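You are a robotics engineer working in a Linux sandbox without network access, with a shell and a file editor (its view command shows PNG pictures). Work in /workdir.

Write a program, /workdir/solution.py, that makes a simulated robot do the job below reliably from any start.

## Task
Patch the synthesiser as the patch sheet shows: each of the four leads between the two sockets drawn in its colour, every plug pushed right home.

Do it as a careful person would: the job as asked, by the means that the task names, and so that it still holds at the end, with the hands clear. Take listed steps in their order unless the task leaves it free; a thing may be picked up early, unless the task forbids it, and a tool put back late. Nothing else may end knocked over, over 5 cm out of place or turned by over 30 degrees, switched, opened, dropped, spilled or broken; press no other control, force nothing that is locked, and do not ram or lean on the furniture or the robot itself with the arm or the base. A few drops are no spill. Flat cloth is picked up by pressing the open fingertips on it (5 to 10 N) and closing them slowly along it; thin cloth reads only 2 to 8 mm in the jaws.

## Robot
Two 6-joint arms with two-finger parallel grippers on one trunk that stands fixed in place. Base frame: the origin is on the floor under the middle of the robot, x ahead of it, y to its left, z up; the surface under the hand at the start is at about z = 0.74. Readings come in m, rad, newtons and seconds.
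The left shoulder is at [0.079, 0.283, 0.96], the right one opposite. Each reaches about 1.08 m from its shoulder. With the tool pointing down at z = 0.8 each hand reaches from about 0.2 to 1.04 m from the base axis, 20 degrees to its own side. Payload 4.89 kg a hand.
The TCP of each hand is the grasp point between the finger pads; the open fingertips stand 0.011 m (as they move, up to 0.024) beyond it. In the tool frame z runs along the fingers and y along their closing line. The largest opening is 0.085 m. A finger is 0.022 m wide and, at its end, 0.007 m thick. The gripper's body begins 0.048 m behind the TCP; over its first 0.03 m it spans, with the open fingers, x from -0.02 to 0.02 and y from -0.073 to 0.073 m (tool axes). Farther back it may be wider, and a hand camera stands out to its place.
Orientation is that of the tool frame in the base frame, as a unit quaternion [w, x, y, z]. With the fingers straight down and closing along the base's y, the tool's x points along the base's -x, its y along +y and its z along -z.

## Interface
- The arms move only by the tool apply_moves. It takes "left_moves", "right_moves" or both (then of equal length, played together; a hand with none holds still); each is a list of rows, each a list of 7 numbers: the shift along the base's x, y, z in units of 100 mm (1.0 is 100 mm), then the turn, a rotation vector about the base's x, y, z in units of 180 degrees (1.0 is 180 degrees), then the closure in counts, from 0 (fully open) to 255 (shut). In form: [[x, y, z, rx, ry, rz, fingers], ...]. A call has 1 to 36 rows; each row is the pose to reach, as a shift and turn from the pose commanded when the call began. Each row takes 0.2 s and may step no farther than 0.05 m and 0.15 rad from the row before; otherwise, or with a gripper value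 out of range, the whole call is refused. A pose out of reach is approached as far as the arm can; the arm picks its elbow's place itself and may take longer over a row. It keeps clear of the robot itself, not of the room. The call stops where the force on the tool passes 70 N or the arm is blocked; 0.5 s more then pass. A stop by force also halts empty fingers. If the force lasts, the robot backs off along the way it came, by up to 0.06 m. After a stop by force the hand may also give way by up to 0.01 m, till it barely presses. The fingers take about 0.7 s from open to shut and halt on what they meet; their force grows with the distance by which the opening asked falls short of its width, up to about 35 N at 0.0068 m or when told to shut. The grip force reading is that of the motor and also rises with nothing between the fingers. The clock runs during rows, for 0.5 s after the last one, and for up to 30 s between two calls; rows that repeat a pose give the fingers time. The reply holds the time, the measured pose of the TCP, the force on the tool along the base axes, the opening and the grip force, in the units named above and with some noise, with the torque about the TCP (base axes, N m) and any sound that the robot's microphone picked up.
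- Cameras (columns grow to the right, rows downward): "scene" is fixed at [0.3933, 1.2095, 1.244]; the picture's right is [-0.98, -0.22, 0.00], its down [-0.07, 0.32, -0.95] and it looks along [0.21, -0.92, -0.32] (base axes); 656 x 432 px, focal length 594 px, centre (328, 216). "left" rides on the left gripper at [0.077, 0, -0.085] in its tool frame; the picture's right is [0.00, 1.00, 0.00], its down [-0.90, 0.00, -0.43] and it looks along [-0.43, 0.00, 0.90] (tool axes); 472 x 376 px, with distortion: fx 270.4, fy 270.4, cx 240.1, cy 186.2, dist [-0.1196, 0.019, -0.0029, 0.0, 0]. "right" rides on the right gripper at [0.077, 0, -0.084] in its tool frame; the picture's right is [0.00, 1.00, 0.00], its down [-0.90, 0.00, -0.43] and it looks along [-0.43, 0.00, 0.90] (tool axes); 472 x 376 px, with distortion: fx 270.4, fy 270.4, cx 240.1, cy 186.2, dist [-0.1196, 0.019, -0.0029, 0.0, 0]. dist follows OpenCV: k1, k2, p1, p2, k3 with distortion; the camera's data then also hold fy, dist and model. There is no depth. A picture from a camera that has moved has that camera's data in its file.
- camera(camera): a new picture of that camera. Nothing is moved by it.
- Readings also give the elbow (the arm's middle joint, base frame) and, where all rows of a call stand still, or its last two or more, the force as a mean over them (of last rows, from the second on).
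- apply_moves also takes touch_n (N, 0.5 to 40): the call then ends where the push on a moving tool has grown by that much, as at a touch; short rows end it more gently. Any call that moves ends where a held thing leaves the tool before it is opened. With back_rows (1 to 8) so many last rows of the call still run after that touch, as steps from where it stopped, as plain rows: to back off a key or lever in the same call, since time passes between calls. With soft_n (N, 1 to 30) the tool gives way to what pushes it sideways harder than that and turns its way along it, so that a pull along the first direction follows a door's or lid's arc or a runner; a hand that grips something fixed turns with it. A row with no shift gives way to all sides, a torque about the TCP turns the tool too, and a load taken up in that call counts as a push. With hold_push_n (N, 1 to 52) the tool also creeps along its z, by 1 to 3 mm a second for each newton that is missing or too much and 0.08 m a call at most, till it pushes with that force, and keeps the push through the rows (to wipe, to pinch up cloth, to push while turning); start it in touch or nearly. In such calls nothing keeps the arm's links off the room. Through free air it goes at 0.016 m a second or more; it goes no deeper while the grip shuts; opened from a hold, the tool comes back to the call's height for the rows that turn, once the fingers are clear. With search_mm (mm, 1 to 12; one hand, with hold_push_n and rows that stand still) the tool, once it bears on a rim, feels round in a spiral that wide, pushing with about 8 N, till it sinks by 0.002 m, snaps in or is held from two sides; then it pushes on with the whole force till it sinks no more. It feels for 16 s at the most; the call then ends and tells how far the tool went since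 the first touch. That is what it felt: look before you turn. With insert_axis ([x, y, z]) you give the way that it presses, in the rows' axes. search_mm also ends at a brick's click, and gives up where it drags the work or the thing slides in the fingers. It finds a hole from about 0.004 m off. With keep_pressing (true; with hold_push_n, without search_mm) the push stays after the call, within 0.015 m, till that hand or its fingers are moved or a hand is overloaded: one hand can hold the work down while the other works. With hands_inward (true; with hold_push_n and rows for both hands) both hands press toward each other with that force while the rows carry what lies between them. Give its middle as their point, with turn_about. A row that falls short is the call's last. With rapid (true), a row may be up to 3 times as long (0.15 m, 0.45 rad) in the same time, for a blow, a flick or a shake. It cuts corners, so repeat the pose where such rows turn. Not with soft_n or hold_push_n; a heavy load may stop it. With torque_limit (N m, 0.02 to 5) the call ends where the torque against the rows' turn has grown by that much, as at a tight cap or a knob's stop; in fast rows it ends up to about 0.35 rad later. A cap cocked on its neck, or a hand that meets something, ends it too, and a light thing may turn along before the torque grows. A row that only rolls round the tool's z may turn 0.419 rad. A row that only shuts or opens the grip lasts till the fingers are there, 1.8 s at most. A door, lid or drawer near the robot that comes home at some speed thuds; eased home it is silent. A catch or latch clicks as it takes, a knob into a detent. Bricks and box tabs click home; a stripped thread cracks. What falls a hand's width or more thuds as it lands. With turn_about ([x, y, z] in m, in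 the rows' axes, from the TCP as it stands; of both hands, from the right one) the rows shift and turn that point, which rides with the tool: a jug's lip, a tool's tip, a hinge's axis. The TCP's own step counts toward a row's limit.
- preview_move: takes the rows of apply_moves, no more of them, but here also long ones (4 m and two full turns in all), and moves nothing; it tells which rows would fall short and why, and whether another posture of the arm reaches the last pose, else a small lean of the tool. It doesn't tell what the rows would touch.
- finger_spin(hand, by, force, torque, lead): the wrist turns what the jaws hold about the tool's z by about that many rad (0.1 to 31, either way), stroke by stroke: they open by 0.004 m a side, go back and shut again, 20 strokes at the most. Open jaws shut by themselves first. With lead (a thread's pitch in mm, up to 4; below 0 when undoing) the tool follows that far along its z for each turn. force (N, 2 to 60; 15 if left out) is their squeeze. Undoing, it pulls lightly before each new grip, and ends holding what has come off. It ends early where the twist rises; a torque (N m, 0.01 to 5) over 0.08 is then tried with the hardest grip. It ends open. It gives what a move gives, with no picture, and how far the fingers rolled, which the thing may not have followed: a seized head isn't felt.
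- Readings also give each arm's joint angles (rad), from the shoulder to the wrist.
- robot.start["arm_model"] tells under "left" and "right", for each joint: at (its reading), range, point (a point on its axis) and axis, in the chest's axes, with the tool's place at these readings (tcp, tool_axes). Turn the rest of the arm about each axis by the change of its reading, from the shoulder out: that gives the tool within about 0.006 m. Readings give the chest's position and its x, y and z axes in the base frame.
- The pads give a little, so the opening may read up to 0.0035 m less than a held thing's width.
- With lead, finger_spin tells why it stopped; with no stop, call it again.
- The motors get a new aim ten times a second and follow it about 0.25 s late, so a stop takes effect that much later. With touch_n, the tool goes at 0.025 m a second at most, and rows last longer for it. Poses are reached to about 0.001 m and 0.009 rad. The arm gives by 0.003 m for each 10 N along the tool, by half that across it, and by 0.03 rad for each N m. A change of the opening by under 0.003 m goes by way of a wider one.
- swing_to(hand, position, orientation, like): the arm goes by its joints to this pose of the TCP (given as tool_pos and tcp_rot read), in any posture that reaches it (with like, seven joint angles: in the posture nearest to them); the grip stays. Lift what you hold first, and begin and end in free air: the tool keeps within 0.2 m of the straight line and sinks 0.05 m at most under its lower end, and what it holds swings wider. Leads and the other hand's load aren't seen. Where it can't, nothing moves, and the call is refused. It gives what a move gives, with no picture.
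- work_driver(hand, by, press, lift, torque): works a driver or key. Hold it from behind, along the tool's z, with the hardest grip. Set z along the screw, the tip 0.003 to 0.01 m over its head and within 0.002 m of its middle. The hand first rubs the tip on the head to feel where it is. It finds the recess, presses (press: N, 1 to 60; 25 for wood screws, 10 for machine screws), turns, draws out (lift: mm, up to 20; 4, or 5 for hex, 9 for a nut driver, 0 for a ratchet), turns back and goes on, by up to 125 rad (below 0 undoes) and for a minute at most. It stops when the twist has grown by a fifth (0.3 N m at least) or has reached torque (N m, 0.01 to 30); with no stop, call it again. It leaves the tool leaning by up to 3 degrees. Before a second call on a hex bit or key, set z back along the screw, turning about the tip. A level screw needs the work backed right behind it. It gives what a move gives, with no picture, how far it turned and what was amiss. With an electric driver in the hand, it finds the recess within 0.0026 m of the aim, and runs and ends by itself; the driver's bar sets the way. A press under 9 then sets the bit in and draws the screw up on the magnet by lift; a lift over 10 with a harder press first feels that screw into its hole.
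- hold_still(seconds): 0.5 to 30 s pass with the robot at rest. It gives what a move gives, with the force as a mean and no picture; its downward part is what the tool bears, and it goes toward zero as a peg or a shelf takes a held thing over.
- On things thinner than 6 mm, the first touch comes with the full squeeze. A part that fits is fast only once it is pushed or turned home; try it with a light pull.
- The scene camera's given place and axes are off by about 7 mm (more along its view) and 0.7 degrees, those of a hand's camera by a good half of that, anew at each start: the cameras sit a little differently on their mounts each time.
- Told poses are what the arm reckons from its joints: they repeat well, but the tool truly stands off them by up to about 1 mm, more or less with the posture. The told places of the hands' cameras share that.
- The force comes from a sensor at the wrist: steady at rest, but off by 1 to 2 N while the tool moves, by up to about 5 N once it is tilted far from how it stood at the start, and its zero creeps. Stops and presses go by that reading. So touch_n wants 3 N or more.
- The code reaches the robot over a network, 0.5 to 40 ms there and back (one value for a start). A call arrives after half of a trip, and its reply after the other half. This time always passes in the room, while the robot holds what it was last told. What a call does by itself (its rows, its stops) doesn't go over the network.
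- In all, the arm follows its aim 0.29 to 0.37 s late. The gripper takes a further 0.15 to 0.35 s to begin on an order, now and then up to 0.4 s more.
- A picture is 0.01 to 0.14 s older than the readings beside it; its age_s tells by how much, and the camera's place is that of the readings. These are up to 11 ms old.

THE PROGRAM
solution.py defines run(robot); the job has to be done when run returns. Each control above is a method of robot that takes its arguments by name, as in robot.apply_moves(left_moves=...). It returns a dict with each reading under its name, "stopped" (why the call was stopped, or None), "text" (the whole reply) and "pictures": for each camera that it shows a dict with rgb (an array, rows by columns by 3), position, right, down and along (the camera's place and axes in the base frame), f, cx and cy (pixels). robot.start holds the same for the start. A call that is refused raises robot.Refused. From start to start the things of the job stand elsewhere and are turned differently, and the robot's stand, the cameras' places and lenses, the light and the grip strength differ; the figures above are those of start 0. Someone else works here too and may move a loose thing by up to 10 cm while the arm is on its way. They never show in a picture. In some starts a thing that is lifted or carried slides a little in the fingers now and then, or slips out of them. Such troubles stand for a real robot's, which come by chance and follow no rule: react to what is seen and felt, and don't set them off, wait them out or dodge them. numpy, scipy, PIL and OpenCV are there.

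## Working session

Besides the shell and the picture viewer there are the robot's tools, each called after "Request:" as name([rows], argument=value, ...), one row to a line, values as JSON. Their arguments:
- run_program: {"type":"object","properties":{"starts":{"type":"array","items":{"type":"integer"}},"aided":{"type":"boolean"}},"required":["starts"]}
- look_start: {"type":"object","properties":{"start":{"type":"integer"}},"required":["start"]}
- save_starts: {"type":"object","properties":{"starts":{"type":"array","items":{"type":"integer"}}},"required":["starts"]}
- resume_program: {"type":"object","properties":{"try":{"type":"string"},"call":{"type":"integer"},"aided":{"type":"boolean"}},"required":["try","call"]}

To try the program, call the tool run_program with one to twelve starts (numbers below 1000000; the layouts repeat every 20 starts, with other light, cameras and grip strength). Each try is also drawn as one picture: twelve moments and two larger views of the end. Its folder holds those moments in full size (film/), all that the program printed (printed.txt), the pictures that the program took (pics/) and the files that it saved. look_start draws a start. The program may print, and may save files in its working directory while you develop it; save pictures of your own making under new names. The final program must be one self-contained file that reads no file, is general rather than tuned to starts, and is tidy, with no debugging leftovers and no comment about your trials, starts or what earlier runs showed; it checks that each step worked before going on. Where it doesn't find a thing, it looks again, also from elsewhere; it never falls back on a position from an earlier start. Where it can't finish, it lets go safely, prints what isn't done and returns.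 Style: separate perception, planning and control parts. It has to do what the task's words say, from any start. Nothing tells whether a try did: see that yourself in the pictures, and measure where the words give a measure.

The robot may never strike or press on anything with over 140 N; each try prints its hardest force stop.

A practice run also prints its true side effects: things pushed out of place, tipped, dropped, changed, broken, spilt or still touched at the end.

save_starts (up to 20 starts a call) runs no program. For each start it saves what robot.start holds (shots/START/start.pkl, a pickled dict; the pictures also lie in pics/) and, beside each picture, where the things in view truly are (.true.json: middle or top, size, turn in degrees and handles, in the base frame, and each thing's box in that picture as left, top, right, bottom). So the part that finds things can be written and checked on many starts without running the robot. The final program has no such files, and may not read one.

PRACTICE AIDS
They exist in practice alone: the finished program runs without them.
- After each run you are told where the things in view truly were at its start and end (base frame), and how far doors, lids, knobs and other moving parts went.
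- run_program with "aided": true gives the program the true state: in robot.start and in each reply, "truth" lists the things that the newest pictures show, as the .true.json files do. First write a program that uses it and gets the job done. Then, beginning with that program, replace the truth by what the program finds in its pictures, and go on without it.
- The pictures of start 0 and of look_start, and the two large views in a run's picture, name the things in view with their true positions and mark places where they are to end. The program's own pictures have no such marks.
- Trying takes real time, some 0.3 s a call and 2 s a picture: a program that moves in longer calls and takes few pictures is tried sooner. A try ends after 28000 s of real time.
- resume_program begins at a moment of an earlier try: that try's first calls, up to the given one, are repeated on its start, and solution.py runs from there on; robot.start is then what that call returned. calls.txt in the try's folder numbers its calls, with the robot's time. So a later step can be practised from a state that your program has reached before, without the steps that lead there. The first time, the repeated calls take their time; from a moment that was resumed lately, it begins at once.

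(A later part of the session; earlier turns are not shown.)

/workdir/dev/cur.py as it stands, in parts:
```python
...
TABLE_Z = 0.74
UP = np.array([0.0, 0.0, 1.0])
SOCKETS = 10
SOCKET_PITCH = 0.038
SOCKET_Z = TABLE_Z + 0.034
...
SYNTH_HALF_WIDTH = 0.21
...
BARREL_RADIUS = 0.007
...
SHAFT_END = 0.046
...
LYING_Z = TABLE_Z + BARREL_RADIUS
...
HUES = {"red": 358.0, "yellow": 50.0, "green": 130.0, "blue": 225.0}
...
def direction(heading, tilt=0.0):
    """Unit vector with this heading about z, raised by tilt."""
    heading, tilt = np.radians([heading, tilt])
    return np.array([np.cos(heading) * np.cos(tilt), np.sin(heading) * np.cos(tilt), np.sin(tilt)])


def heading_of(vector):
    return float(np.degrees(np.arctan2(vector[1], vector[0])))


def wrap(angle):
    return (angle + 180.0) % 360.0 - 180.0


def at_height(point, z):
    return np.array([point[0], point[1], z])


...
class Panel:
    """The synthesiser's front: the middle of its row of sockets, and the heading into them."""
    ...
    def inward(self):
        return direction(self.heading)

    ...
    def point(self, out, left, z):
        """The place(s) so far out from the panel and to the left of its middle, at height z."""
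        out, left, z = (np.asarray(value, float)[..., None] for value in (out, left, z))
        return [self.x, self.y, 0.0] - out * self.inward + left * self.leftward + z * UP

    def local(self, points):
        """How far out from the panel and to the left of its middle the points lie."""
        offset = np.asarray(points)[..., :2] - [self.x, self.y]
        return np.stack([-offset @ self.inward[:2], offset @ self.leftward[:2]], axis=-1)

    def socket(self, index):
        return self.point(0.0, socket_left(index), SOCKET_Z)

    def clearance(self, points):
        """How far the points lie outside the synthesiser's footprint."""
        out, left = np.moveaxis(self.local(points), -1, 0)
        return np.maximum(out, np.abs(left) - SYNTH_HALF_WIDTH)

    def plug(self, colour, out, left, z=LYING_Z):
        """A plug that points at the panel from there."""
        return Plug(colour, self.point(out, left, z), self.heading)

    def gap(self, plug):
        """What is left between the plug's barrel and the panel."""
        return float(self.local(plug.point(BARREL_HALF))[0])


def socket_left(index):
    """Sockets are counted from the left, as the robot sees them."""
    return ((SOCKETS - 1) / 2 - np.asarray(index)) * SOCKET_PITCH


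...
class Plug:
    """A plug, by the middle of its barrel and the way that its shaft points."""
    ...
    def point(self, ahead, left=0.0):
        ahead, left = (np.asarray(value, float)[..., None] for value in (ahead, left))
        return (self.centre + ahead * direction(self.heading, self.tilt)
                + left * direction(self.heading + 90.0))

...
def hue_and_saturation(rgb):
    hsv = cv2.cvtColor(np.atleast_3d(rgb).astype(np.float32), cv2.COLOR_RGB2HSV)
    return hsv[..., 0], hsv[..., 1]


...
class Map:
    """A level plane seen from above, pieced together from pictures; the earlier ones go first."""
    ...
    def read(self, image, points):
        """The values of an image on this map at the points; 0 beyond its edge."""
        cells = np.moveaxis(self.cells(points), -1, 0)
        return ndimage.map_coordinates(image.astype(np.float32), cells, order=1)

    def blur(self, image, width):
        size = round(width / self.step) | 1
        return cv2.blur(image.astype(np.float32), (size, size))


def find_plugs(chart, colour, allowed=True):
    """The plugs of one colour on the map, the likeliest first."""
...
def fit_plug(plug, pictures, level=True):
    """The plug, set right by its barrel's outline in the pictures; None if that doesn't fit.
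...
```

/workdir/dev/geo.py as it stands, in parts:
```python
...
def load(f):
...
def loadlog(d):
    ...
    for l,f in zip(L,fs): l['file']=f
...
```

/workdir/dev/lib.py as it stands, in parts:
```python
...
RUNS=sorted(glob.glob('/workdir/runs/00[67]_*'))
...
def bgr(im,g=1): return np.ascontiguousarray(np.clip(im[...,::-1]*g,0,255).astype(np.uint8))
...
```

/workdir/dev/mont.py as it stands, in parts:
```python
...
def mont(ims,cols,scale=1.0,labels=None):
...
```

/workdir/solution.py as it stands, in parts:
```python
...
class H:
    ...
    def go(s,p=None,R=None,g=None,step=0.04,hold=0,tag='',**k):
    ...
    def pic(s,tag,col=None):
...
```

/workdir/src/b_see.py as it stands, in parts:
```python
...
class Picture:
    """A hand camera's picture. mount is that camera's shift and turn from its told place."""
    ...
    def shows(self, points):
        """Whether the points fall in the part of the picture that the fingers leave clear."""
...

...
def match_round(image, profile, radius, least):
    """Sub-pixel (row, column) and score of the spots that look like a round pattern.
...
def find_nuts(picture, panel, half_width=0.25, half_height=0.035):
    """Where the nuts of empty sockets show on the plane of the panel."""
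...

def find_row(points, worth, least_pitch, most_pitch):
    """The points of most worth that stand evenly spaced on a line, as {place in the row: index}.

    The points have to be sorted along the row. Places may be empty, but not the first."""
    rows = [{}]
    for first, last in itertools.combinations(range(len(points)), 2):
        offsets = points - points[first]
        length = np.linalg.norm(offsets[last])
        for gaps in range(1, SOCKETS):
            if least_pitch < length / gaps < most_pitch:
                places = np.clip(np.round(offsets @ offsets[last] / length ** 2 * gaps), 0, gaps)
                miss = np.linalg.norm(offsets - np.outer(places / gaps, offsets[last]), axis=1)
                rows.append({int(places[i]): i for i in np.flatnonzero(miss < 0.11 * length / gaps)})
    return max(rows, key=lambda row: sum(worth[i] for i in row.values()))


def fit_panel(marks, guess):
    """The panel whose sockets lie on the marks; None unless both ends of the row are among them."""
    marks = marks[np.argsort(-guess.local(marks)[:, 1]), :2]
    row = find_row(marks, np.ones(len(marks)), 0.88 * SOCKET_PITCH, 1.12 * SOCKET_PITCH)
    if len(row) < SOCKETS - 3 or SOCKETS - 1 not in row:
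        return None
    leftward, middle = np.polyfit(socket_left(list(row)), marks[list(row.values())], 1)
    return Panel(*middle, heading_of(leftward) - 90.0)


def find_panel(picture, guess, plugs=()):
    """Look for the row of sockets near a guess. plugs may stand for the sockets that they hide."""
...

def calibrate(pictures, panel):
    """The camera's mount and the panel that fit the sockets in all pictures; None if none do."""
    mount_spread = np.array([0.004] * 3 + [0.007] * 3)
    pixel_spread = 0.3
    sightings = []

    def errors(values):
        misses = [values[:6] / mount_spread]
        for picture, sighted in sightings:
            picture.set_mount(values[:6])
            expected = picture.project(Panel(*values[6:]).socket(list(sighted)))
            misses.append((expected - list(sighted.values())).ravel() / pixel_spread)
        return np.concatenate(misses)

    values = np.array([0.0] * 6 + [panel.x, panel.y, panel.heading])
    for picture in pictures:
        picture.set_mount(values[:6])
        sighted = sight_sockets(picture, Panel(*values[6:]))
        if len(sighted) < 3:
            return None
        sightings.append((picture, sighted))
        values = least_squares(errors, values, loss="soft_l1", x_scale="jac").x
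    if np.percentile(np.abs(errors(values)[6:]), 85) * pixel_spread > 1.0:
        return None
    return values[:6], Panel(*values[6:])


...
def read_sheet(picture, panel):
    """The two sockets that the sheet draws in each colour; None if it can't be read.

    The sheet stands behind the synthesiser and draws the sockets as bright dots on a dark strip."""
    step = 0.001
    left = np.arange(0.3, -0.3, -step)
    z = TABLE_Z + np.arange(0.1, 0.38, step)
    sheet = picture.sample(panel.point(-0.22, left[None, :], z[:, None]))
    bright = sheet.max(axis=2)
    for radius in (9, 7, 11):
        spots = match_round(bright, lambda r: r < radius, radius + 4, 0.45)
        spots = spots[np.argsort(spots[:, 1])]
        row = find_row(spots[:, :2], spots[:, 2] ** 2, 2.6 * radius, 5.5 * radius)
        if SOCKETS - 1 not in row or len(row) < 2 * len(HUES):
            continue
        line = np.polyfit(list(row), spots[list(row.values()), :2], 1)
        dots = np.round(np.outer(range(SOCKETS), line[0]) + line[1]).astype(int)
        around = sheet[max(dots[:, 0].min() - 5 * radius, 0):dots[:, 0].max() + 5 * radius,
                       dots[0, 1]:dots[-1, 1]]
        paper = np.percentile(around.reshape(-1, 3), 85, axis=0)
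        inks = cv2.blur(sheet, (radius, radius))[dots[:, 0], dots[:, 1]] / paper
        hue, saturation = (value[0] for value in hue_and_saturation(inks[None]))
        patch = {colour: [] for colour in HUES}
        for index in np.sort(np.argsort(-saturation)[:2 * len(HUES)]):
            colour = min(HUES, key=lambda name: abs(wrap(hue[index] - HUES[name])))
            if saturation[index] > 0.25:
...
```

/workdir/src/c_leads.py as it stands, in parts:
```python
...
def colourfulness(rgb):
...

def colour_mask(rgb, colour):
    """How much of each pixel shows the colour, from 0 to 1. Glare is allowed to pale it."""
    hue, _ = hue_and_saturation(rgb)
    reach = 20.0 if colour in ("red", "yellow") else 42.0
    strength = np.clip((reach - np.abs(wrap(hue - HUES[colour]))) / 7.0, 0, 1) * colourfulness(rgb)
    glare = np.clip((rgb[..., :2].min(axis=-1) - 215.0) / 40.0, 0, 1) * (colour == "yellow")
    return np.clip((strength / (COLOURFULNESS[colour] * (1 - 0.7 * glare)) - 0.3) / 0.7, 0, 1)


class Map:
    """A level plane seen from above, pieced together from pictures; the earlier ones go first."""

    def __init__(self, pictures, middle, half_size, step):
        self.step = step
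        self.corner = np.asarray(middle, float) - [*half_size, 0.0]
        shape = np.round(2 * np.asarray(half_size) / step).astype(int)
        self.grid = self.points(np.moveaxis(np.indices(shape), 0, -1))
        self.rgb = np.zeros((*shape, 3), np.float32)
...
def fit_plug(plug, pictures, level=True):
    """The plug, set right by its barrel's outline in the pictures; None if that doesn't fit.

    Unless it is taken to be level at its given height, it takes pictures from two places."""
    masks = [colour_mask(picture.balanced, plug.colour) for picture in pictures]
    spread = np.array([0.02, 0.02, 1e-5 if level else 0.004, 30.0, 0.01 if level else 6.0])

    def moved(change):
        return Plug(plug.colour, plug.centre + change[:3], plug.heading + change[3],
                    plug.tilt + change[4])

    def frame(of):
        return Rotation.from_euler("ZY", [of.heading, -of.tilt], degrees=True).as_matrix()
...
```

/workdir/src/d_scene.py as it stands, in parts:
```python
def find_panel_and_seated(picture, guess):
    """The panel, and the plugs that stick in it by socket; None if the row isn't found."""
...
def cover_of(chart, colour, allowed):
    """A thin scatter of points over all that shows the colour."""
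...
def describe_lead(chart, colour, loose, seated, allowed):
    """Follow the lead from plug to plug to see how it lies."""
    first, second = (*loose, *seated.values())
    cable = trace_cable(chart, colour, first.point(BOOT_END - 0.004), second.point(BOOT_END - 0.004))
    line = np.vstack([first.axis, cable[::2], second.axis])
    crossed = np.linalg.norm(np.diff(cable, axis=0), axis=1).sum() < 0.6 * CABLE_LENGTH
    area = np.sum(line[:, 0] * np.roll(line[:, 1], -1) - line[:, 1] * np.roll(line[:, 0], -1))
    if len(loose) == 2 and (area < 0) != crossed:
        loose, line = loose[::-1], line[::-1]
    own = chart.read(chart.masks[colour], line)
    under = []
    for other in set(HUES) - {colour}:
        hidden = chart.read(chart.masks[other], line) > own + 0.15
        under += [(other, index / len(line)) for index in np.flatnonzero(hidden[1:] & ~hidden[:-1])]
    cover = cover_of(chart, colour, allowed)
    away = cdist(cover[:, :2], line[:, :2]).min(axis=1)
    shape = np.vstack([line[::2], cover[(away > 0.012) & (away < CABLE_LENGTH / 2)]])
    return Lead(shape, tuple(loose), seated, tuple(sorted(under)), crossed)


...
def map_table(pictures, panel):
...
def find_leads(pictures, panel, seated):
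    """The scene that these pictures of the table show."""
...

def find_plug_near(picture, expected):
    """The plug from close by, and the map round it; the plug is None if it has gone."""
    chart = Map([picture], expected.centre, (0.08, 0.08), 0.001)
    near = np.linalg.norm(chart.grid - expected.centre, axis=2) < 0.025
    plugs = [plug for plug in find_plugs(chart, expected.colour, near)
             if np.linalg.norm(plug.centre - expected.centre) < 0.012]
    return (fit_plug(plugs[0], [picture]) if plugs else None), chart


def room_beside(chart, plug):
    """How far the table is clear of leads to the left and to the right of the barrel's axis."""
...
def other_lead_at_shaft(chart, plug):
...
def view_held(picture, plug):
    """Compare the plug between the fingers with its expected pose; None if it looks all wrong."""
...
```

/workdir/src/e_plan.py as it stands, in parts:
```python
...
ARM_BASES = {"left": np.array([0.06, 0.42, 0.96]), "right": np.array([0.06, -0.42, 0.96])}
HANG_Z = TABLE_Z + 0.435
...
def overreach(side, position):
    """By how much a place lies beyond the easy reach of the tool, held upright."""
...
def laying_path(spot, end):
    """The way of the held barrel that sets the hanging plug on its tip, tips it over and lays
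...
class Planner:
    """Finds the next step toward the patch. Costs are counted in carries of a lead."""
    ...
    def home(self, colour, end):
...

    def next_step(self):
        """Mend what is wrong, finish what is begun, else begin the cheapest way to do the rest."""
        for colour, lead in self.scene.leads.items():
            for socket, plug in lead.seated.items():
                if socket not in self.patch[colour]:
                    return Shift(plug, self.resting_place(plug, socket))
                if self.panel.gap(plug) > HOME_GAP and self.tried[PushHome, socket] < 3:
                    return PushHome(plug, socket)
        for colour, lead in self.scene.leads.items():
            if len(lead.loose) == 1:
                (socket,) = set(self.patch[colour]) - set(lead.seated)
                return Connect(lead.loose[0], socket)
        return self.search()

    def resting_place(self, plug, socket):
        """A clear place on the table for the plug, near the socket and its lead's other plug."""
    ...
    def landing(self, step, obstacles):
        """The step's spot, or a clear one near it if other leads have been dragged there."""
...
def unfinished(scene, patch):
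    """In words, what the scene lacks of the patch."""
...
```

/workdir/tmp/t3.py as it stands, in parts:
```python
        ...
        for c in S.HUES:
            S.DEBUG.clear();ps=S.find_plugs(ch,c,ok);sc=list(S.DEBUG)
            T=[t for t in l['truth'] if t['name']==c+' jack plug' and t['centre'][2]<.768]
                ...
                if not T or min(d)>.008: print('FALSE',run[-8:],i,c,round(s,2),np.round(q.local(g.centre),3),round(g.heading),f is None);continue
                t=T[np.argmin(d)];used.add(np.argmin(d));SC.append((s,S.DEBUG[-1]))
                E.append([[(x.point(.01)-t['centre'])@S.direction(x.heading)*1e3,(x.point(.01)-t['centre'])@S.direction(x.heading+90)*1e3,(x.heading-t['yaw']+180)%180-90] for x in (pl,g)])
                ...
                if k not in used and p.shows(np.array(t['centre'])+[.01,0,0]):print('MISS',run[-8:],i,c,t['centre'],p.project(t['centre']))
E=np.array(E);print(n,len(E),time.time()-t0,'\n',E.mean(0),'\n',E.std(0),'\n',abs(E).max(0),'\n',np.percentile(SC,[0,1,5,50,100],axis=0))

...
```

```bash
cd /workdir && python - <<'E'
s=open('src/b_see.py').read()
s=s.replace("def find_row(points, worth, least_pitch, most_pitch):","def find_row(points, worth, least_pitch, most_pitch, slack):")
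s=s.replace("np.flatnonzero(miss < 0.11 * length / gaps)","np.flatnonzero(miss < slack)")
s=s.replace("1.12 * SOCKET_PITCH)","1.12 * SOCKET_PITCH, 0.004)")
a=s.index("        spots = match_round(bright");b=s.index("        around =")
s=s[:a]+'''        spots = match_round(bright, lambda r: r < radius, radius + 4, 0.55)
        spots = spots[np.argsort(spots[:, 1])]
        row = find_row(spots[:, :2], spots[:, 2] ** 2, 2.6 * radius, 5.5 * radius, radius)
        if len(row) < SOCKETS or spots[list(row.values()), 2].min() < 0.64:
            continue
        dots = np.round(spots[list(row.values()), :2]).astype(int)
'''+s[b:]
open('src/b_see.py','w').write(s)
s=open('src/d_scene.py').read()
s=s.replace('''        hidden = chart.read(chart.masks[other], line) > own + 0.15
''','''        hidden = ((chart.read(chart.masks[other], line) > own + 0.15)
                  & (chart.read(chart.blur(chart.masks[other], 0.03), line) > 0.07))
''')
open('src/d_scene.py','w').write(s)
E
cat > src/f_control.py <<'E'
# ------------------------------------------------------------------------------------------------
# Control
# ------------------------------------------------------------------------------------------------

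CAMERA_PLACE = np.array([0.077, 0.0, -0.085])
CAMERA_SLANT = 25.5
FINGERTIP = np.array([0.011, 0.0, 0.011])
FULL_OPENING = 0.085
GRIP_DEPTH = 0.0185
GRIP_BEHIND = 0.002
CARRY_Z = SOCKET_Z + 0.02
STAND_OFF = SHAFT_END + 0.012
SEATING_PUSH = 14.0
MOST_PUSH = 22.0
MOST_STEPS = 36


class Setback(Exception):
    """A step didn't work out; the table has to be looked at anew."""


def tool_rotation(yaw, pitch=0.0, roll=0.0):
    """Fingers down, camera behind them looking along yaw; pitch swings the fingers forward."""
    return Rotation.from_euler("ZYZY", [yaw, -pitch, roll, 180.0], degrees=True)


class Hand:
    """One arm with its gripper and camera."""

    def __init__(self, robot, side):
        self.robot, self.side = robot, side
        self.readings = robot.start
        self.opening = FULL_OPENING
        self.mount = np.zeros(6)

    @property
    def position(self):
        return np.array(self.readings[f"{self.side}_tool_pos"])

    @property
    def rotation(self):
        return Rotation.from_quat(np.roll(self.readings[f"{self.side}_tcp_rot"], -1))

    @property
    def force(self):
        return np.array(self.readings[f"{self.side}_contact_force"])

    @property
    def width(self):
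        return self.readings[f"{self.side}_width"]

    def yaw(self, rotation, position):
        """The tool's yaw, counted the way that the wrist can turn at this place."""
        bearing = heading_of(position - ARM_BASES[self.side]) + (12 if self.side == "left" else -12)
        return bearing + wrap(heading_of(rotation.apply([0, 1, 0])) - 90.0 - bearing)

    def shift(self, by, yaw=0.0, lean=np.zeros(3), stride=0.04, settle=0, **options):
        """Shift and turn the tool from its last aim. Tells whether it went all the way."""
        turn = abs(np.radians(yaw)) + np.linalg.norm(lean)
        count = max(1, int(np.ceil(max(np.linalg.norm(by) / stride, turn / 0.13))))
        shares = np.minimum(np.arange(count + settle + 1) / count, 1.0)[:, None]
        turns = Rotation.from_rotvec(shares * np.radians(yaw) * UP) * Rotation.from_rotvec(shares * lean)
        closure = int(round(255 * (1 - self.opening / FULL_OPENING)))
        per_call = 36 if turn < 3.0 else 22
        for begin in range(0, count + settle, per_call):
            rows = [[*(10 * (shares[row] - shares[begin]) * by).tolist(),
                     *((turns[row] * turns[begin].inv()).as_rotvec() / np.pi).tolist(), closure]
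                    for row in range(begin + 1, min(begin + per_call, count + settle) + 1)]
            self.readings = self.robot.apply_moves(**{f"{self.side}_moves": rows}, **options)
            if self.readings["stopped"] or "out of reach" in self.readings["text"]:
                return False
        return True

    def move(self, position, rotation, **options):
        """Take the tool straight to a pose. Tells whether it went all the way."""
        yaw = self.yaw(rotation, position) - self.yaw(self.rotation, self.position)
        lean = Rotation.from_euler("z", -yaw, degrees=True) * rotation * self.rotation.inv()
        return self.shift(position - self.position, yaw, lean.as_rotvec(), **options)

    def open_to(self, opening):
        self.opening = opening
        self.shift(np.zeros(3))

    def picture(self):
        data = self.robot.camera(camera=self.side)["pictures"][self.side]
        return Picture(data, self.mount, self.position + self.rotation.apply(FINGERTIP))

    def look_from(self, position, rotation):
        if not self.move(position, rotation, settle=2):
            self.shift(np.zeros(3), settle=1)
        return self.picture()


def view_of(target, distance, yaw, pitch, roll=0.0, above_middle=3.0):
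    """The tool's pose that shows the target so many degrees above the middle of the picture."""
    rotation = tool_rotation(yaw, pitch, roll)
    slant = np.radians(CAMERA_SLANT - above_middle)
    sight = distance * np.array([-np.sin(slant), 0.0, np.cos(slant)])
    return target - rotation.apply(CAMERA_PLACE + sight), rotation


class Worker:
    """Does the looking and the steps, with one hand at a time while the other waits aside."""

    def __init__(self, robot):
        self.hands = {side: Hand(robot, side) for side in ARM_BASES}
        self.hand = None
        self.panel = Panel(0.76, 0.0, 0.0)
        self.held = None
        self.held_offset = None

    def park(self, hand):
        hand.opening = FULL_OPENING
        if hand.position[2] < TABLE_Z + 0.15:
            hand.shift(0.12 * UP)
        aside = 0.58 if hand.side == "left" else -0.58
        hand.move(np.array([0.5, aside + self.panel.y / 2, TABLE_Z + 0.31]), tool_rotation(0.0))

    def take_hand(self, *places, side=None):
        """Go on with a hand that reaches the places, by choice the one that is at work."""
        def strain(hand):
            beyond = max(overreach(hand.side, place) for place in places)
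            return max(beyond, -0.02) + 0.001 * (hand is not self.hand)

        chosen = self.hands[side] if side else min(self.hands.values(), key=strain)
        for hand in self.hands.values():
            if hand is not chosen and self.hand in (hand, None):
                self.park(hand)
        self.hand = chosen

    def look_from(self, position, rotation):
        self.take_hand(position + 0.242 * (rotation.apply([0, 0, -1]) - UP))
        self.hand.opening = FULL_OPENING
        return self.hand.look_from(position, rotation)

    def sweep(self):
        """Places at which to look for the panel: where it is believed to be, then round that."""
        for out, left in itertools.product((0.0, 0.1, -0.1), (0.0, 0.14, -0.14)):
            yield Panel(*self.panel.point(out, left, 0.0)[:2], self.panel.heading)

    def calibrate(self, side):
        """Find the sockets, and from several views of them how this hand's camera truly sits."""
        self.take_hand(side=side)
        for guess in self.sweep():
            middle = guess.point(0.0, 0.0, SOCKET_Z)
            first = self.hand.look_from(*view_of(middle, 0.34, guess.heading, 35.0))
            panel = find_panel(first, guess)
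            if panel is None:
                continue
            middle = panel.point(0.0, 0.04 if side == "left" else -0.04, SOCKET_Z)
            pictures = [self.hand.look_from(*view_of(middle, 0.2, panel.heading + yaw, pitch, roll, 0.0))
                        for yaw, pitch, roll in ((30, 30, 20), (-30, 30, -20), (0, 8, 0))]
            fitted = calibrate([first, *pictures], panel)
            if fitted:
                self.hand.mount, self.panel = fitted
                return
        raise Setback("the synthesiser's sockets were not found")

    def read_patch(self):
        for left, distance, pitch in ((0.0, 0.36, 55), (-0.06, 0.4, 48), (0.06, 0.4, 48), (0.0, 0.46, 40)):
            target = self.panel.point(-0.22, left, TABLE_Z + 0.24)
            patch = read_sheet(self.look_from(*view_of(target, distance, self.panel.heading, pitch)),
                               self.panel)
            if patch:
                return patch
        raise Setback("the patch sheet could not be read")

    def look_at_panel(self):
        """Find the panel again; gives the plugs that stick in it."""
        views = [(self.panel, 0.25, 15.0), (self.panel, 0.25, 30.0)]
        for guess, distance, pitch in views + [(guess, 0.29, 22.0) for guess in self.sweep()]:
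            middle = guess.point(0.0, 0.0, SOCKET_Z)
            found = find_panel_and_seated(self.look_from(*view_of(middle, distance, guess.heading, pitch)),
                                          guess)
            if found:
                self.panel, seated = found
                return seated
        raise Setback("the synthesiser's sockets were not found")

    def survey(self):
        """Look over the panel and the table, also from the sides if a plug is missing."""
        seated = self.look_at_panel()
        pictures = []
        for left in (0.0, 0.27, -0.27):
            pictures = [self.look_from(self.panel.point(out, left, TABLE_Z + 0.295),
                                       tool_rotation(self.panel.heading, pitch))
                        for out, pitch in ((0.08, 0.0), (0.29, -8.0))] + pictures
            scene = find_leads(pictures, self.panel, seated)
            if len(scene.leads) == len(HUES):
                break
        return scene

    @property
    def held_plug(self):
        """Where the held plug should now be."""
        rotation = self.hand.rotation
        return replace(self.held, centre=self.hand.position + rotation.apply(self.held_offset),
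                       heading=heading_of(rotation.apply([-1, 0, 0])))

    def check_hold(self):
        if self.hand.width < 2 * BARREL_RADIUS - 0.004:
            raise Setback(f"the {self.held.colour} plug is not in the fingers")

    def grip(self, plug, destination):
        """Grip the barrel from above, with a hand that also reaches the destination."""
        over = plug.point(0.05) + 0.125 * UP
        self.take_hand(over, destination)
        hand = self.hand
        hand.opening = 0.04
        from_above = hand.look_from(over, tool_rotation(plug.heading))
        found, chart = find_plug_near(from_above, plug)
        if found:
            close = found.point(-GRIP_BEHIND) + (GRIP_DEPTH + 0.03) * UP
            from_behind = hand.look_from(close, tool_rotation(found.heading))
            found = fit_plug(found, [from_above, from_behind], level=False)
        if not found:
            raise Setback(f"the {plug.colour} plug is not where it was seen")
        left, right = np.clip(np.array(room_beside(chart, found)) - 0.009, 0.009, 0.014)
        hand.open_to(left + right)
        level = plug.centre[2] + max(0.0, found.centre[2] - plug.centre[2] - 0.002)
        place = at_height(found.point(-GRIP_BEHIND, (left - right) / 2), level + GRIP_DEPTH)
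        rotation = tool_rotation(found.heading)
        hand.move(place + 0.016 * UP, rotation, stride=0.005, touch_n=5)
        if not hand.move(place, rotation, stride=0.002, touch_n=4):
            hand.shift(0.0003 * max(hand.force[2], 0.0) * UP)
        if hand.position[2] > place[2] + 0.006:
            raise Setback(f"the fingers could not get down beside the {plug.colour} plug")
        self.held = found
        self.held_offset = hand.rotation.inv().apply(at_height(found.centre, level) - hand.position) * [1, 0, 1]
        hand.open_to(0.0)
        self.check_hold()
        return chart

    def pick_up(self, plug, destination):
        """Grip a loose plug and lift it, first drawing its shaft out from under any cable."""
        chart = self.grip(plug, destination)
        if other_lead_at_shaft(chart, self.held):
            self.bring(self.held_plug.point(-0.036) + 0.002 * UP)
        self.bring(at_height(self.held_plug.centre, CARRY_Z))

    def bring(self, centre, heading=None, stride=0.005, settle=0):
        """Take the held barrel to a place, unless it meets something or is lost on the way."""
        rotation = tool_rotation(self.held_plug.heading if heading is None else heading)
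        self.hand.move(centre - rotation.apply(self.held_offset), rotation, stride=stride,
                       settle=settle, touch_n=7)
        self.check_hold()
        if self.hand.readings["stopped"]:
            raise Setback(f"the {self.held.colour} lead caught on something")

    def set_down(self, goal):
        """Lay the held plug on the table, first drawing it clear of the panel."""
        out, left = self.panel.local(self.held_plug.centre)
        if out < STAND_OFF and abs(left) < SYNTH_HALF_WIDTH:
            self.hand.shift((out - STAND_OFF) * self.panel.inward, stride=0.002, touch_n=MOST_PUSH)
        if np.linalg.norm((goal.centre - self.held_plug.centre)[:2]) > 0.01:
            self.bring(at_height(goal.centre, CARRY_Z), goal.heading)
        self.hand.shift((LYING_Z + 0.001 - self.held_plug.centre[2]) * UP, stride=0.003, touch_n=4)
        self.release()

    def release(self):
        """Open the fingers a little and lift them clear."""
        self.held = None
        self.hand.open_to(max(self.hand.opening, self.hand.width + 0.008))
        if self.hand.position[2] < TABLE_Z + 0.12:
            self.hand.shift((TABLE_Z + 0.13 - self.hand.position[2]) * UP, stride=0.02)

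    def line_up(self, socket):
        """Hold the plug before the socket and set it in line by sight."""
        front = self.panel.socket(socket) - STAND_OFF * self.panel.inward
        self.bring(at_height(front, CARRY_Z), self.panel.heading)
        self.bring(front, self.panel.heading, settle=2)
        picture = self.hand.picture()
        view = view_held(picture, self.held_plug)
        if (view is None or view.hooked or abs(view.ahead) > 0.005 or abs(view.stretch) > 0.006
                or self.hand.width > 2 * BARREL_RADIUS + 0.0015):
            raise Setback(f"the {self.held.colour} plug sits badly in the fingers")
        nuts = self.panel.local(find_nuts(picture, self.panel, half_height=0.014))[:, 1]
        left = min(nuts, key=lambda nut: abs(nut - socket_left(socket)), default=np.inf)
        if abs(left - socket_left(socket)) > 0.005:
            raise Setback(f"socket {socket + 1} is not where it was seen")
        self.held_offset = self.held_offset + [0.0, view.left, 0.0]
        self.bring(self.panel.point(SHAFT_END + 0.006, left, SOCKET_Z), self.panel.heading, settle=1)

    def advance_to(self, gap, **options):
        return self.hand.shift((self.panel.gap(self.held_plug) - gap) * self.panel.inward, **options)

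    def enter(self, socket):
        """Slide the tip into the socket; if it bears on the rim, feel round for the hole."""
        if self.advance_to(0.017, stride=0.0015, settle=2, touch_n=8):
            return
        self.hand.shift(np.zeros(3), settle=3, hold_push_n=12, search_mm=6,
                        insert_axis=self.panel.inward.tolist())
        self.check_hold()
        if self.panel.gap(self.held_plug) > 0.02:
            raise Setback(f"the {self.held.colour} plug did not go into socket {socket + 1}")

    def push(self):
        return -self.hand.force @ self.panel.inward

    def push_home(self):
        """Push in small steps till the plug has snapped in and bears on its stop, then let go."""
        self.advance_to(min(0.002, self.panel.gap(self.held_plug)), stride=0.0015, settle=2, touch_n=16)
        snapped = "snap" in self.hand.readings["text"]
        for _ in range(14):
            if self.push() > (SEATING_PUSH if snapped else MOST_PUSH):
                break
            self.hand.shift(0.001 * self.panel.inward, settle=2)
            snapped |= "snap" in self.hand.readings["text"]
        self.hand.shift(-0.00015 * self.push() * self.panel.inward)
        self.release()

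    def carry(self, step, planner):
        """Lift the lead till it hangs free, and lay it out again at a clear spot."""
        self.pick_up(step.plug, laying_path(step.spot, step.end)[0] + GRIP_DEPTH * UP)
        top = at_height(self.held_plug.centre, HANG_Z)
        while overreach(self.hand.side, top) > 0 or self.panel.local(top)[0] < 0.1:
            top -= 0.01 * direction(heading_of(top - ARM_BASES[self.hand.side]))
        self.bring(top - GRIP_DEPTH * UP, self.panel.heading, settle=3)
        spot = planner.landing(step, other_leads(planner.scene, self.hand.picture(), step.plug.colour))
        for place, settle in zip(laying_path(spot, step.end), (8, 2, 0, 0, 0)):
            self.bring(place, self.panel.heading, settle=settle)
        self.set_down(spot.loose[step.end])

    def do(self, step, planner):
        """Do one step. If it fails, lay down what is held, so that the step can be planned anew."""
        try:
            if isinstance(step, Carry):
                self.carry(step, planner)
            elif isinstance(step, Shift):
                self.grip(step.plug, step.goal.centre)
                self.set_down(step.goal)
            elif isinstance(step, PushHome):
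                self.grip(step.plug, step.plug.centre)
                self.push_home()
            else:
                self.pick_up(step.plug, self.panel.socket(step.socket))
                self.line_up(step.socket)
                self.enter(step.socket)
                self.push_home()
        except Setback as setback:
            print(f"Trying again: {setback}.")
            self.let_go(planner.resting_place(step.plug, step.socket) if isinstance(step, Connect)
                        else step.plug)

    def let_go(self, place):
        try:
            if self.held:
                self.check_hold()
                self.set_down(place)
                return
        except Setback:
            pass
        self.release()


def patch_synthesiser(worker):
    """Do the job; gives what is left undone."""
    worker.calibrate("left")
    worker.calibrate("right")
    patch = worker.read_patch()
    tried = Counter()
    scene = worker.survey()
    for _ in range(MOST_STEPS):
        planner = Planner(scene, patch, tried)
        step = planner.next_step()
        if step is None:
            break
        tried[planner.kind_of(step)] += 1
        worker.do(step, planner)
        scene = worker.survey()
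    return unfinished(scene, patch)


def run(robot):
    worker = Worker(robot)
    try:
        undone = patch_synthesiser(worker)
    except (Setback, robot.Refused) as trouble:
        undone = [str(trouble)]
        if worker.held:
            worker.let_go(worker.held)
    worker.park(worker.hand)
    print("Not done: " + "; ".join(undone) if undone else "All four leads are patched and pushed home.")
E
python - <<'E'
s=open('/workdir/src/d_scene.py').read()
s=s.replace('''def find_plug_near(''','''def other_leads(scene, picture, colour):
    """Points all over the leads of the other colours, brought up to date by a new picture."""
    chart = map_table([picture], scene.panel)
    allowed = scene.table & (scene.panel.clearance(chart.grid) > 0.004)
    known = [lead.shape[~picture.shows(lead.shape)] for name, lead in scene.leads.items() if name != colour]
    return np.vstack(known + [cover_of(chart, name, allowed) for name in HUES if name != colour])


def find_plug_near(''')
open('/workdir/src/d_scene.py','w').write(s)
s=open('/workdir/src/e_plan.py').read()
s=s.replace('''    def next_step(self):''','''    def kind_of(self, step):
        """The key under which the tries of such a step are counted."""
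        if isinstance(step, Connect):
            return Connect, step.plug.colour, self.patch[step.plug.colour].index(step.socket)
        if isinstance(step, Carry):
            return Carry, step.plug.colour, step.end
        return type(step), getattr(step, "socket", None)

    def next_step(self):''')
open('/workdir/src/e_plan.py','w').write(s)
E
cat > dev/shim.py <<'E'


# ---- development shim ----
import pickle as _pk, traceback as _tb
_run = run
class _Rec:
    def __init__(s, r):
        s.r = r; s.Refused = r.Refused; s.start = r.start
        s.log = [('start', {}, {k: v for k, v in r.start.items() if k != 'pictures'})]
    def apply_moves(s, **k):
        o = s.r.apply_moves(**k); s.log.append(('move', k, o)); return o
    def camera(s, **k):
        o = s.r.camera(**k); p = dict(o['pictures'][k['camera']]); p.pop('rgb')
        s.log.append(('pic', k, dict(cam=p, truth=o.get('truth')))); return o
def run(robot):
    r = _Rec(robot)
    try: _run(r)
    except Exception: print(_tb.format_exc()[-900:])
    _pk.dump(r.log, open('log.pkl', 'wb'))
E
cat > dev/build.sh <<'E'
cd /workdir; cat src/*.py > solution.py; for f in "$@"; do cat dev/$f.py >> solution.py; done; python -c "import solution"
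E
cat > tmp/t2.py <<'E'
import sys;sys.path.insert(0,'dev')
from lib import *
M=pickle.load(open('tmp/mounts.pkl','rb'))
print(S.tool_rotation(20,30,10).as_matrix()-S.Rotation.from_euler('ZYZ',[20,-30,10],degrees=True).as_matrix()@np.diag([-1.,1,-1]) < 1e-9)
for run in RUNS[:4]:
    L=loadlog(run);o=[]
    for i,l in enumerate(L):
        m,q=M[run,l['side']];q=S.Panel(*q)
        if l['tag']=='end':
            r=S.find_panel_and_seated(S.Picture(pic(l),m,l['pos']+l['rot']@S.FINGERTIP),q)
            print('END',r and (np.round([(r[0].x-q.x)*1e3,(r[0].y-q.y)*1e3],1),{k:(p.colour[0],round(r[0].gap(p)*1e3,1)) for k,p in sorted(r[1].items())}))
        if l['tag']!='held' or l['pos'][2]<.785:continue
        p=S.Picture(pic(l),m);c=l['pos']+l['rot']@[-.002,0,.0185];pl=S.Plug(l['col'],c,S.heading_of(-l['rot'][:,0]))
        v=S.view_held(p,pl);n=q.local(S.find_nuts(p,q,half_height=.014))[:,1]-q.local(c)[1]
        o.append((v and '%.1f %.1f %.1f%s'%(v.ahead*1e3,v.left*1e3,v.stretch*1e3,' H'*v.hooked) or '-')+' n%.1f'%(1e3*min(n,key=abs,default=1)))
    print(' | '.join(o[:9]))
E
python tmp/t.py | grep -E 'NO|SHEET'; python tmp/t2.py 2>&1 | tail -12; sh dev/build.sh shim
```

```text
Traceback (most recent call last):
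  File "/workdir/tmp/t2.py", line 4, in <module>
    print(S.tool_rotation(20,30,10).as_matrix()-S.Rotation.from_euler('ZYZ',[20,-30,10],degrees=True).as_matrix()@np.diag([-1.,1,-1]) < 1e-9)
          ~~~~~~~~~~~~~~~^^^^^^^^^^
  File "/workdir/dev/cur.py", line 942, in tool_rotation
    return Rotation.from_euler("ZYZY", [yaw, -pitch, roll, 180.0], degrees=True)
           ~~~~~~~~~~~~~~~~~~~^^^^^^^^^^^^^^^^^^^^^^^^^^^^^^^^^^^^^^^^^^^^^^^^^^
  File "scipy/spatial/transform/_rotation.pyx", line 1413, in scipy.spatial.transform._rotation.Rotation.from_euler
ValueError: Expected axis specification to be a non-empty string of upto 3 characters, got ZYZY
```

```bash
cd /workdir && python - <<'E'
s=open('src/f_control.py').read()
s=s.replace('''    return Rotation.from_euler("ZYZY", [yaw, -pitch, roll, 180.0], degrees=True)''','''    return Rotation.from_euler("ZYZ", [yaw, 180.0 - pitch, -roll], degrees=True)''')
open('src/f_control.py','w').write(s)
E
wc -l src/*; python tmp/t.py | grep -E 'NO|SHEET'; python tmp/t2.py 2>&1 | tail -12; sh dev/build.sh shim
```

```text
  145 src/a_head.py
  193 src/b_see.py
  157 src/c_leads.py
  181 src/d_scene.py
  242 src/e_plan.py
  383 src/f_control.py
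 1301 total
[[ True  True  True]
 [ True  True  True]
 [ True  True  True]]
END None
0.3 -0.5 -1.7 n-0.4 | 0.3 -0.8 -1.2 n-1.0 | 1.1 0.2 0.1 n0.7 | 1.1 0.2 0.1 n-0.3 | 0.6 0.2 -0.4 n-0.3 | 0.6 0.3 -0.4 n0.0 | -0.5 0.2 -1.0 n-0.1 | -0.9 -0.1 -1.4 H n-0.4
END None
5.3 -0.0 -1.2 n0.7 | 3.9 0.5 -0.6 n0.6 | 1.3 0.5 -0.7 n1.9 | 1.2 1.1 0.2 n1.7 | 1.7 0.7 -0.3 n1.7 | 1.2 0.9 0.2 n1.6 | 0.7 1.2 -0.8 n1.8 | 2.2 0.7 -0.8 H n2.1
END None
0.2 0.3 -1.3 n-0.3 | 2.2 0.3 -0.8 n0.1 | 1.3 -0.5 -0.7 n-0.3 | 1.7 -0.3 -0.3 n-0.7 | 1.7 0.5 -0.3 n0.6 | 1.2 0.4 -0.8 n0.2 | 0.7 0.4 -0.8 n0.1 | -0.3 0.5 -1.3 n0.3
END None
1.4 0.1 -0.6 n0.4 | -0.6 0.5 -1.6 n-0.1 | 1.2 -0.4 -0.8 n0.9 | 2.3 -0.1 -0.2 n0.9 | - n1000.0 | - n1000.0 | - n1000.0 | 34.8 -4.1 34.3 n2.2 | - n115.0
```

```bash
cd /workdir && cat > tmp/t2.py <<'E'
import sys;sys.path.insert(0,'dev')
from lib import *
M=pickle.load(open('tmp/mounts.pkl','rb'));ims=[]
for run in RUNS[:3]:
    l=loadlog(run)[-1];m,q=M[run,l['side']];q=S.Panel(*q)
    p=S.Picture(pic(l),m,l['pos']+l['rot']@S.FINGERTIP)
    ch=S.Map([p], q.point(0.02, 0.0, S.SOCKET_Z), (0.17, 0.34), 0.0015)
    print(p.clear_rows,np.round(q.local(S.find_nuts(p,q))[:,1],3))
    print([(c[0],*np.round(q.local(x.centre)*1e3).astype(int).tolist(),round(x.heading),f and (round(q.gap(f)*1e3,1),round(f.heading))) for c in S.HUES for x in S.find_plugs(ch,c)[:3] for f in [S.fit_plug(x,[p])]])
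    ims.append(bgr(p.balanced))
cv2.imwrite('tmp/a.png',mont(ims,3))
E
python tmp/t2.py 2>&1 | tail
```

```text
229.39393988889555 [0.057]
[('r', 13, 95, 5, (-2.3, 4)), ('r', 16, 18, 10, (-4.4, 3)), ('r', 4, -39, -30, (-2.9, -38)), ('y', 13, 168, 0, None), ('y', -6, -18, 0, (-21.0, -8)), ('g', 13, -94, 0, (-3.3, 4)), ('g', 13, -171, 0, (-3.0, 0)), ('b', 19, -57, 0, (4.3, -3)), ('b', 15, -133, 0, (-1.1, -2))]
226.19757177855945 [0.133 0.057]
[('r', 17, 20, 10, (-0.5, 0)), ('r', 12, 92, 0, (-4.6, -1)), ('r', -3, -41, -25, (-18.8, -26)), ('y', 15, 169, 0, None), ('y', -9, -15, 10, None), ('y', -11, 174, 5, (-27.0, -8)), ('g', 13, -95, 0, (-4.1, -2)), ('g', 13, -170, 0, (-3.5, -2)), ('b', 17, -56, 0, (3.0, -4)), ('b', 14, -133, 0, (-1.3, -1))]
217.21059610967617 [0.057]
[('r', 15, 20, 0, (-0.9, 0)), ('r', 15, 92, 0, (-3.3, 2)), ('y', 14, -19, 0, (-0.4, 1)), ('y', 16, 167, 0, None), ('y', -9, 173, 50, None), ('g', 14, -95, 0, (-3.0, 0)), ('g', 14, -172, 0, (-3.5, -2)), ('b', 14, -56, 0, (-2.9, 0)), ('b', 16, -133, 0, (-0.8, 0))]
```

View /workdir/tmp/a.png

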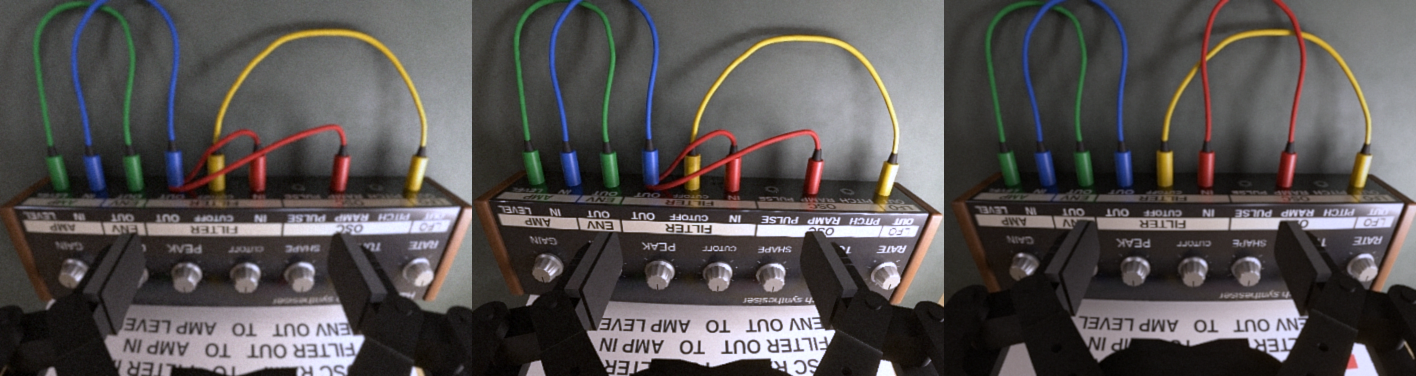

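```bash
cd /workdir && python - <<'E'
s=open('src/c_leads.py').read()
a=s.index('def colour_mask');b=s.index('class Map')
s=s[:a]+'''def colour_mask(rgb, colour):
    """How much of each pixel shows the colour, from 0 to 1.

    Glare may pale the colour; dim mirror images beside the thing itself count for little."""
    hue, _ = hue_and_saturation(rgb)
    reach = 20.0 if colour in ("red", "yellow") else 42.0
    strength = np.clip((reach - np.abs(wrap(hue - HUES[colour]))) / 7.0, 0, 1) * colourfulness(rgb)
    glare = np.clip((rgb[..., :2].min(axis=-1) - 215.0) / 40.0, 0, 1) * (colour == "yellow")
    mask = np.clip((strength / (COLOURFULNESS[colour] * (1 - 0.7 * glare)) - 0.3) / 0.7, 0, 1)
    brightness = rgb.max(axis=-1)
    brightest = ndimage.maximum_filter(brightness * (mask > 0.5), 17)
    return mask * np.clip(brightness / (0.75 * brightest + 1.0), 0, 1)


'''+s[b:]
open('src/c_leads.py','w').write(s)
s=open('tmp/t3.py').read()
s=s.replace("S.DEBUG.clear();ps=S.find_plugs(ch,c,ok);sc=list(S.DEBUG)","ps=S.find_plugs(ch,c,ok);sc=range(len(ps))").replace("SC.append((s,S.DEBUG[-1]))","SC.append((s,f is None))").replace("np.percentile(SC,[0,1,5,50,100],axis=0)","np.max(SC,0),np.sum(SC,0)")
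open('tmp/t3.py','w').write(s)
E
python tmp/t2.py 2>&1 | tail -6; python tmp/t3.py > tmp/o.txt; grep -c FALSE tmp/o.txt; grep FALSE tmp/o.txt | sort -k5 | head -4; grep MISS tmp/o.txt | head -5;  grep -v -E 'FALSE|MISS' tmp/o.txt | head -8
```

```text
229.39393988889555 [0.057]
[('r', 17, 20, 15, (-0.5, 1)), ('y', 14, 168, 0, (-1.5, 2)), ('g', 15, -171, 0, (-2.1, 0)), ('g', 15, -94, 0, (-2.3, 0)), ('b', 15, -133, 0, (-1.3, -1)), ('b', 19, -57, 0, (4.2, -2))]
226.19757177855945 [0.133 0.057]
[('r', 17, 20, 10, (-0.6, -1)), ('y', 15, 169, 0, (-0.8, -3)), ('g', 13, -170, 0, (-2.1, -3)), ('g', 16, -94, 0, (-0.7, -3)), ('b', 14, -133, 0, (-0.6, -2)), ('b', 20, -55, 0, (3.8, -3))]
217.21059610967617 [0.057]
[('r', 16, 20, 0, (-0.0, 0)), ('y', 16, -17, 0, (-0.3, -2)), ('y', 18, 167, 0, (0.9, 3)), ('g', 16, -172, 0, (-2.1, 1)), ('g', 14, -95, 0, (-1.6, -1)), ('b', 16, -133, 0, (-0.8, -1)), ('b', 16, -56, 0, (-1.1, -1))]
5
FALSE 6_start1 87 blue 1 [ 0.136 -0.172] -10 True
FALSE 6_start6 75 red 1 [0.068 0.009] 67 False
FALSE 6_start6 51 red 2 [ 0.151 -0.068] -21 False
FALSE 6_start6 75 red 2 [0.089 0.019] 123 False
MISS 6_start2 5 green [0.676, -0.117, 0.747] [239.7112 205.4458]
MISS 6_start2 5 green [0.666, -0.17, 0.747] [206.3485 199.2448]
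MISS 6_start2 10 green [0.676, -0.117, 0.747] [239.4386 203.9879]
MISS 6_start2 10 green [0.666, -0.17, 0.747] [206.1746 197.7711]
MISS 6_start2 11 green [0.676, -0.117, 0.747] [239.5124 204.3664]
65 383 53.115999698638916 
 [[-0.6034  0.1311  1.141 ]
 [-0.2117 -0.0885  0.0111]] 
 [[1.3272 1.9769 3.0188]
 [0.9393 1.6239 2.4277]] 
 [[ 8.6252  6.3086 13.    ]
 [ 3.0025  6.6833 16.7042]] 
 [1 1] [184   2]
```

```bash
cd /workdir && python - <<'E'
s=open('src/c_leads.py').read()
a=s.index('def colour_mask');b=s.index('class Map')
s=s[:a]+'''def colour_mask(rgb, colour):
    """How much of each pixel shows the colour, from 0 to 1. Glare is allowed to pale it."""
    hue, _ = hue_and_saturation(rgb)
    reach = 20.0 if colour in ("red", "yellow") else 42.0
    strength = np.clip((reach - np.abs(wrap(hue - HUES[colour]))) / 7.0, 0, 1) * colourfulness(rgb)
    glare = np.clip((rgb[..., :2].min(axis=-1) - 215.0) / 40.0, 0, 1) * (colour == "yellow")
    return np.clip((strength / (COLOURFULNESS[colour] * (1 - 0.7 * glare)) - 0.3) / 0.7, 0, 1)


def without_reflections(rgb, colour):
    """The colour's mask, with the dim mirror images beside the things themselves played down."""
    mask, brightness = colour_mask(rgb, colour), rgb.max(axis=-1)
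    brightest = ndimage.maximum_filter(brightness * (mask > 0.5), 17)
    return mask * np.clip(brightness / (0.8 * brightest + 1.0), 0, 1)


'''+s[b:]
s=s.replace("masks = [colour_mask(picture.balanced, plug.colour) for","masks = [without_reflections(picture.balanced, plug.colour) for")
open('src/c_leads.py','w').write(s)
E
python tmp/t2.py 2>&1 | tail -6 | grep -v '^2'; sh dev/build.sh shim
```

```text
[('r', 13, 95, 5, (-2.1, 2)), ('r', 16, 18, 10, (-0.4, 2)), ('r', 4, -39, -30, (-2.0, -38)), ('y', 13, 168, 0, (-1.4, 1)), ('y', -6, -18, 0, (-22.9, -2)), ('g', 13, -94, 0, (-2.3, 0)), ('g', 13, -171, 0, (-2.1, 0)), ('b', 19, -57, 0, (4.2, -2)), ('b', 15, -133, 0, (-1.3, -1))]
[('r', 17, 20, 10, (-0.5, 0)), ('r', 12, 92, 0, (-1.7, -1)), ('r', -3, -41, -25, None), ('y', 15, 169, 0, (-0.9, -3)), ('y', -9, -15, 10, None), ('y', -11, 174, 5, (-27.1, -6)), ('g', 13, -95, 0, (-0.7, -2)), ('g', 13, -170, 0, (-2.1, -3)), ('b', 17, -56, 0, (3.8, -3)), ('b', 14, -133, 0, (-0.6, -2))]
[('r', 15, 20, 0, (-0.1, 1)), ('r', 15, 92, 0, (-0.8, 0)), ('y', 14, -19, 0, (-0.3, -2)), ('y', 16, 167, 0, None), ('y', -9, 173, 50, None), ('g', 14, -95, 0, (-1.6, 0)), ('g', 14, -172, 0, (-2.2, 1)), ('b', 14, -56, 0, (-1.2, -1)), ('b', 16, -133, 0, (-0.8, -1))]
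```

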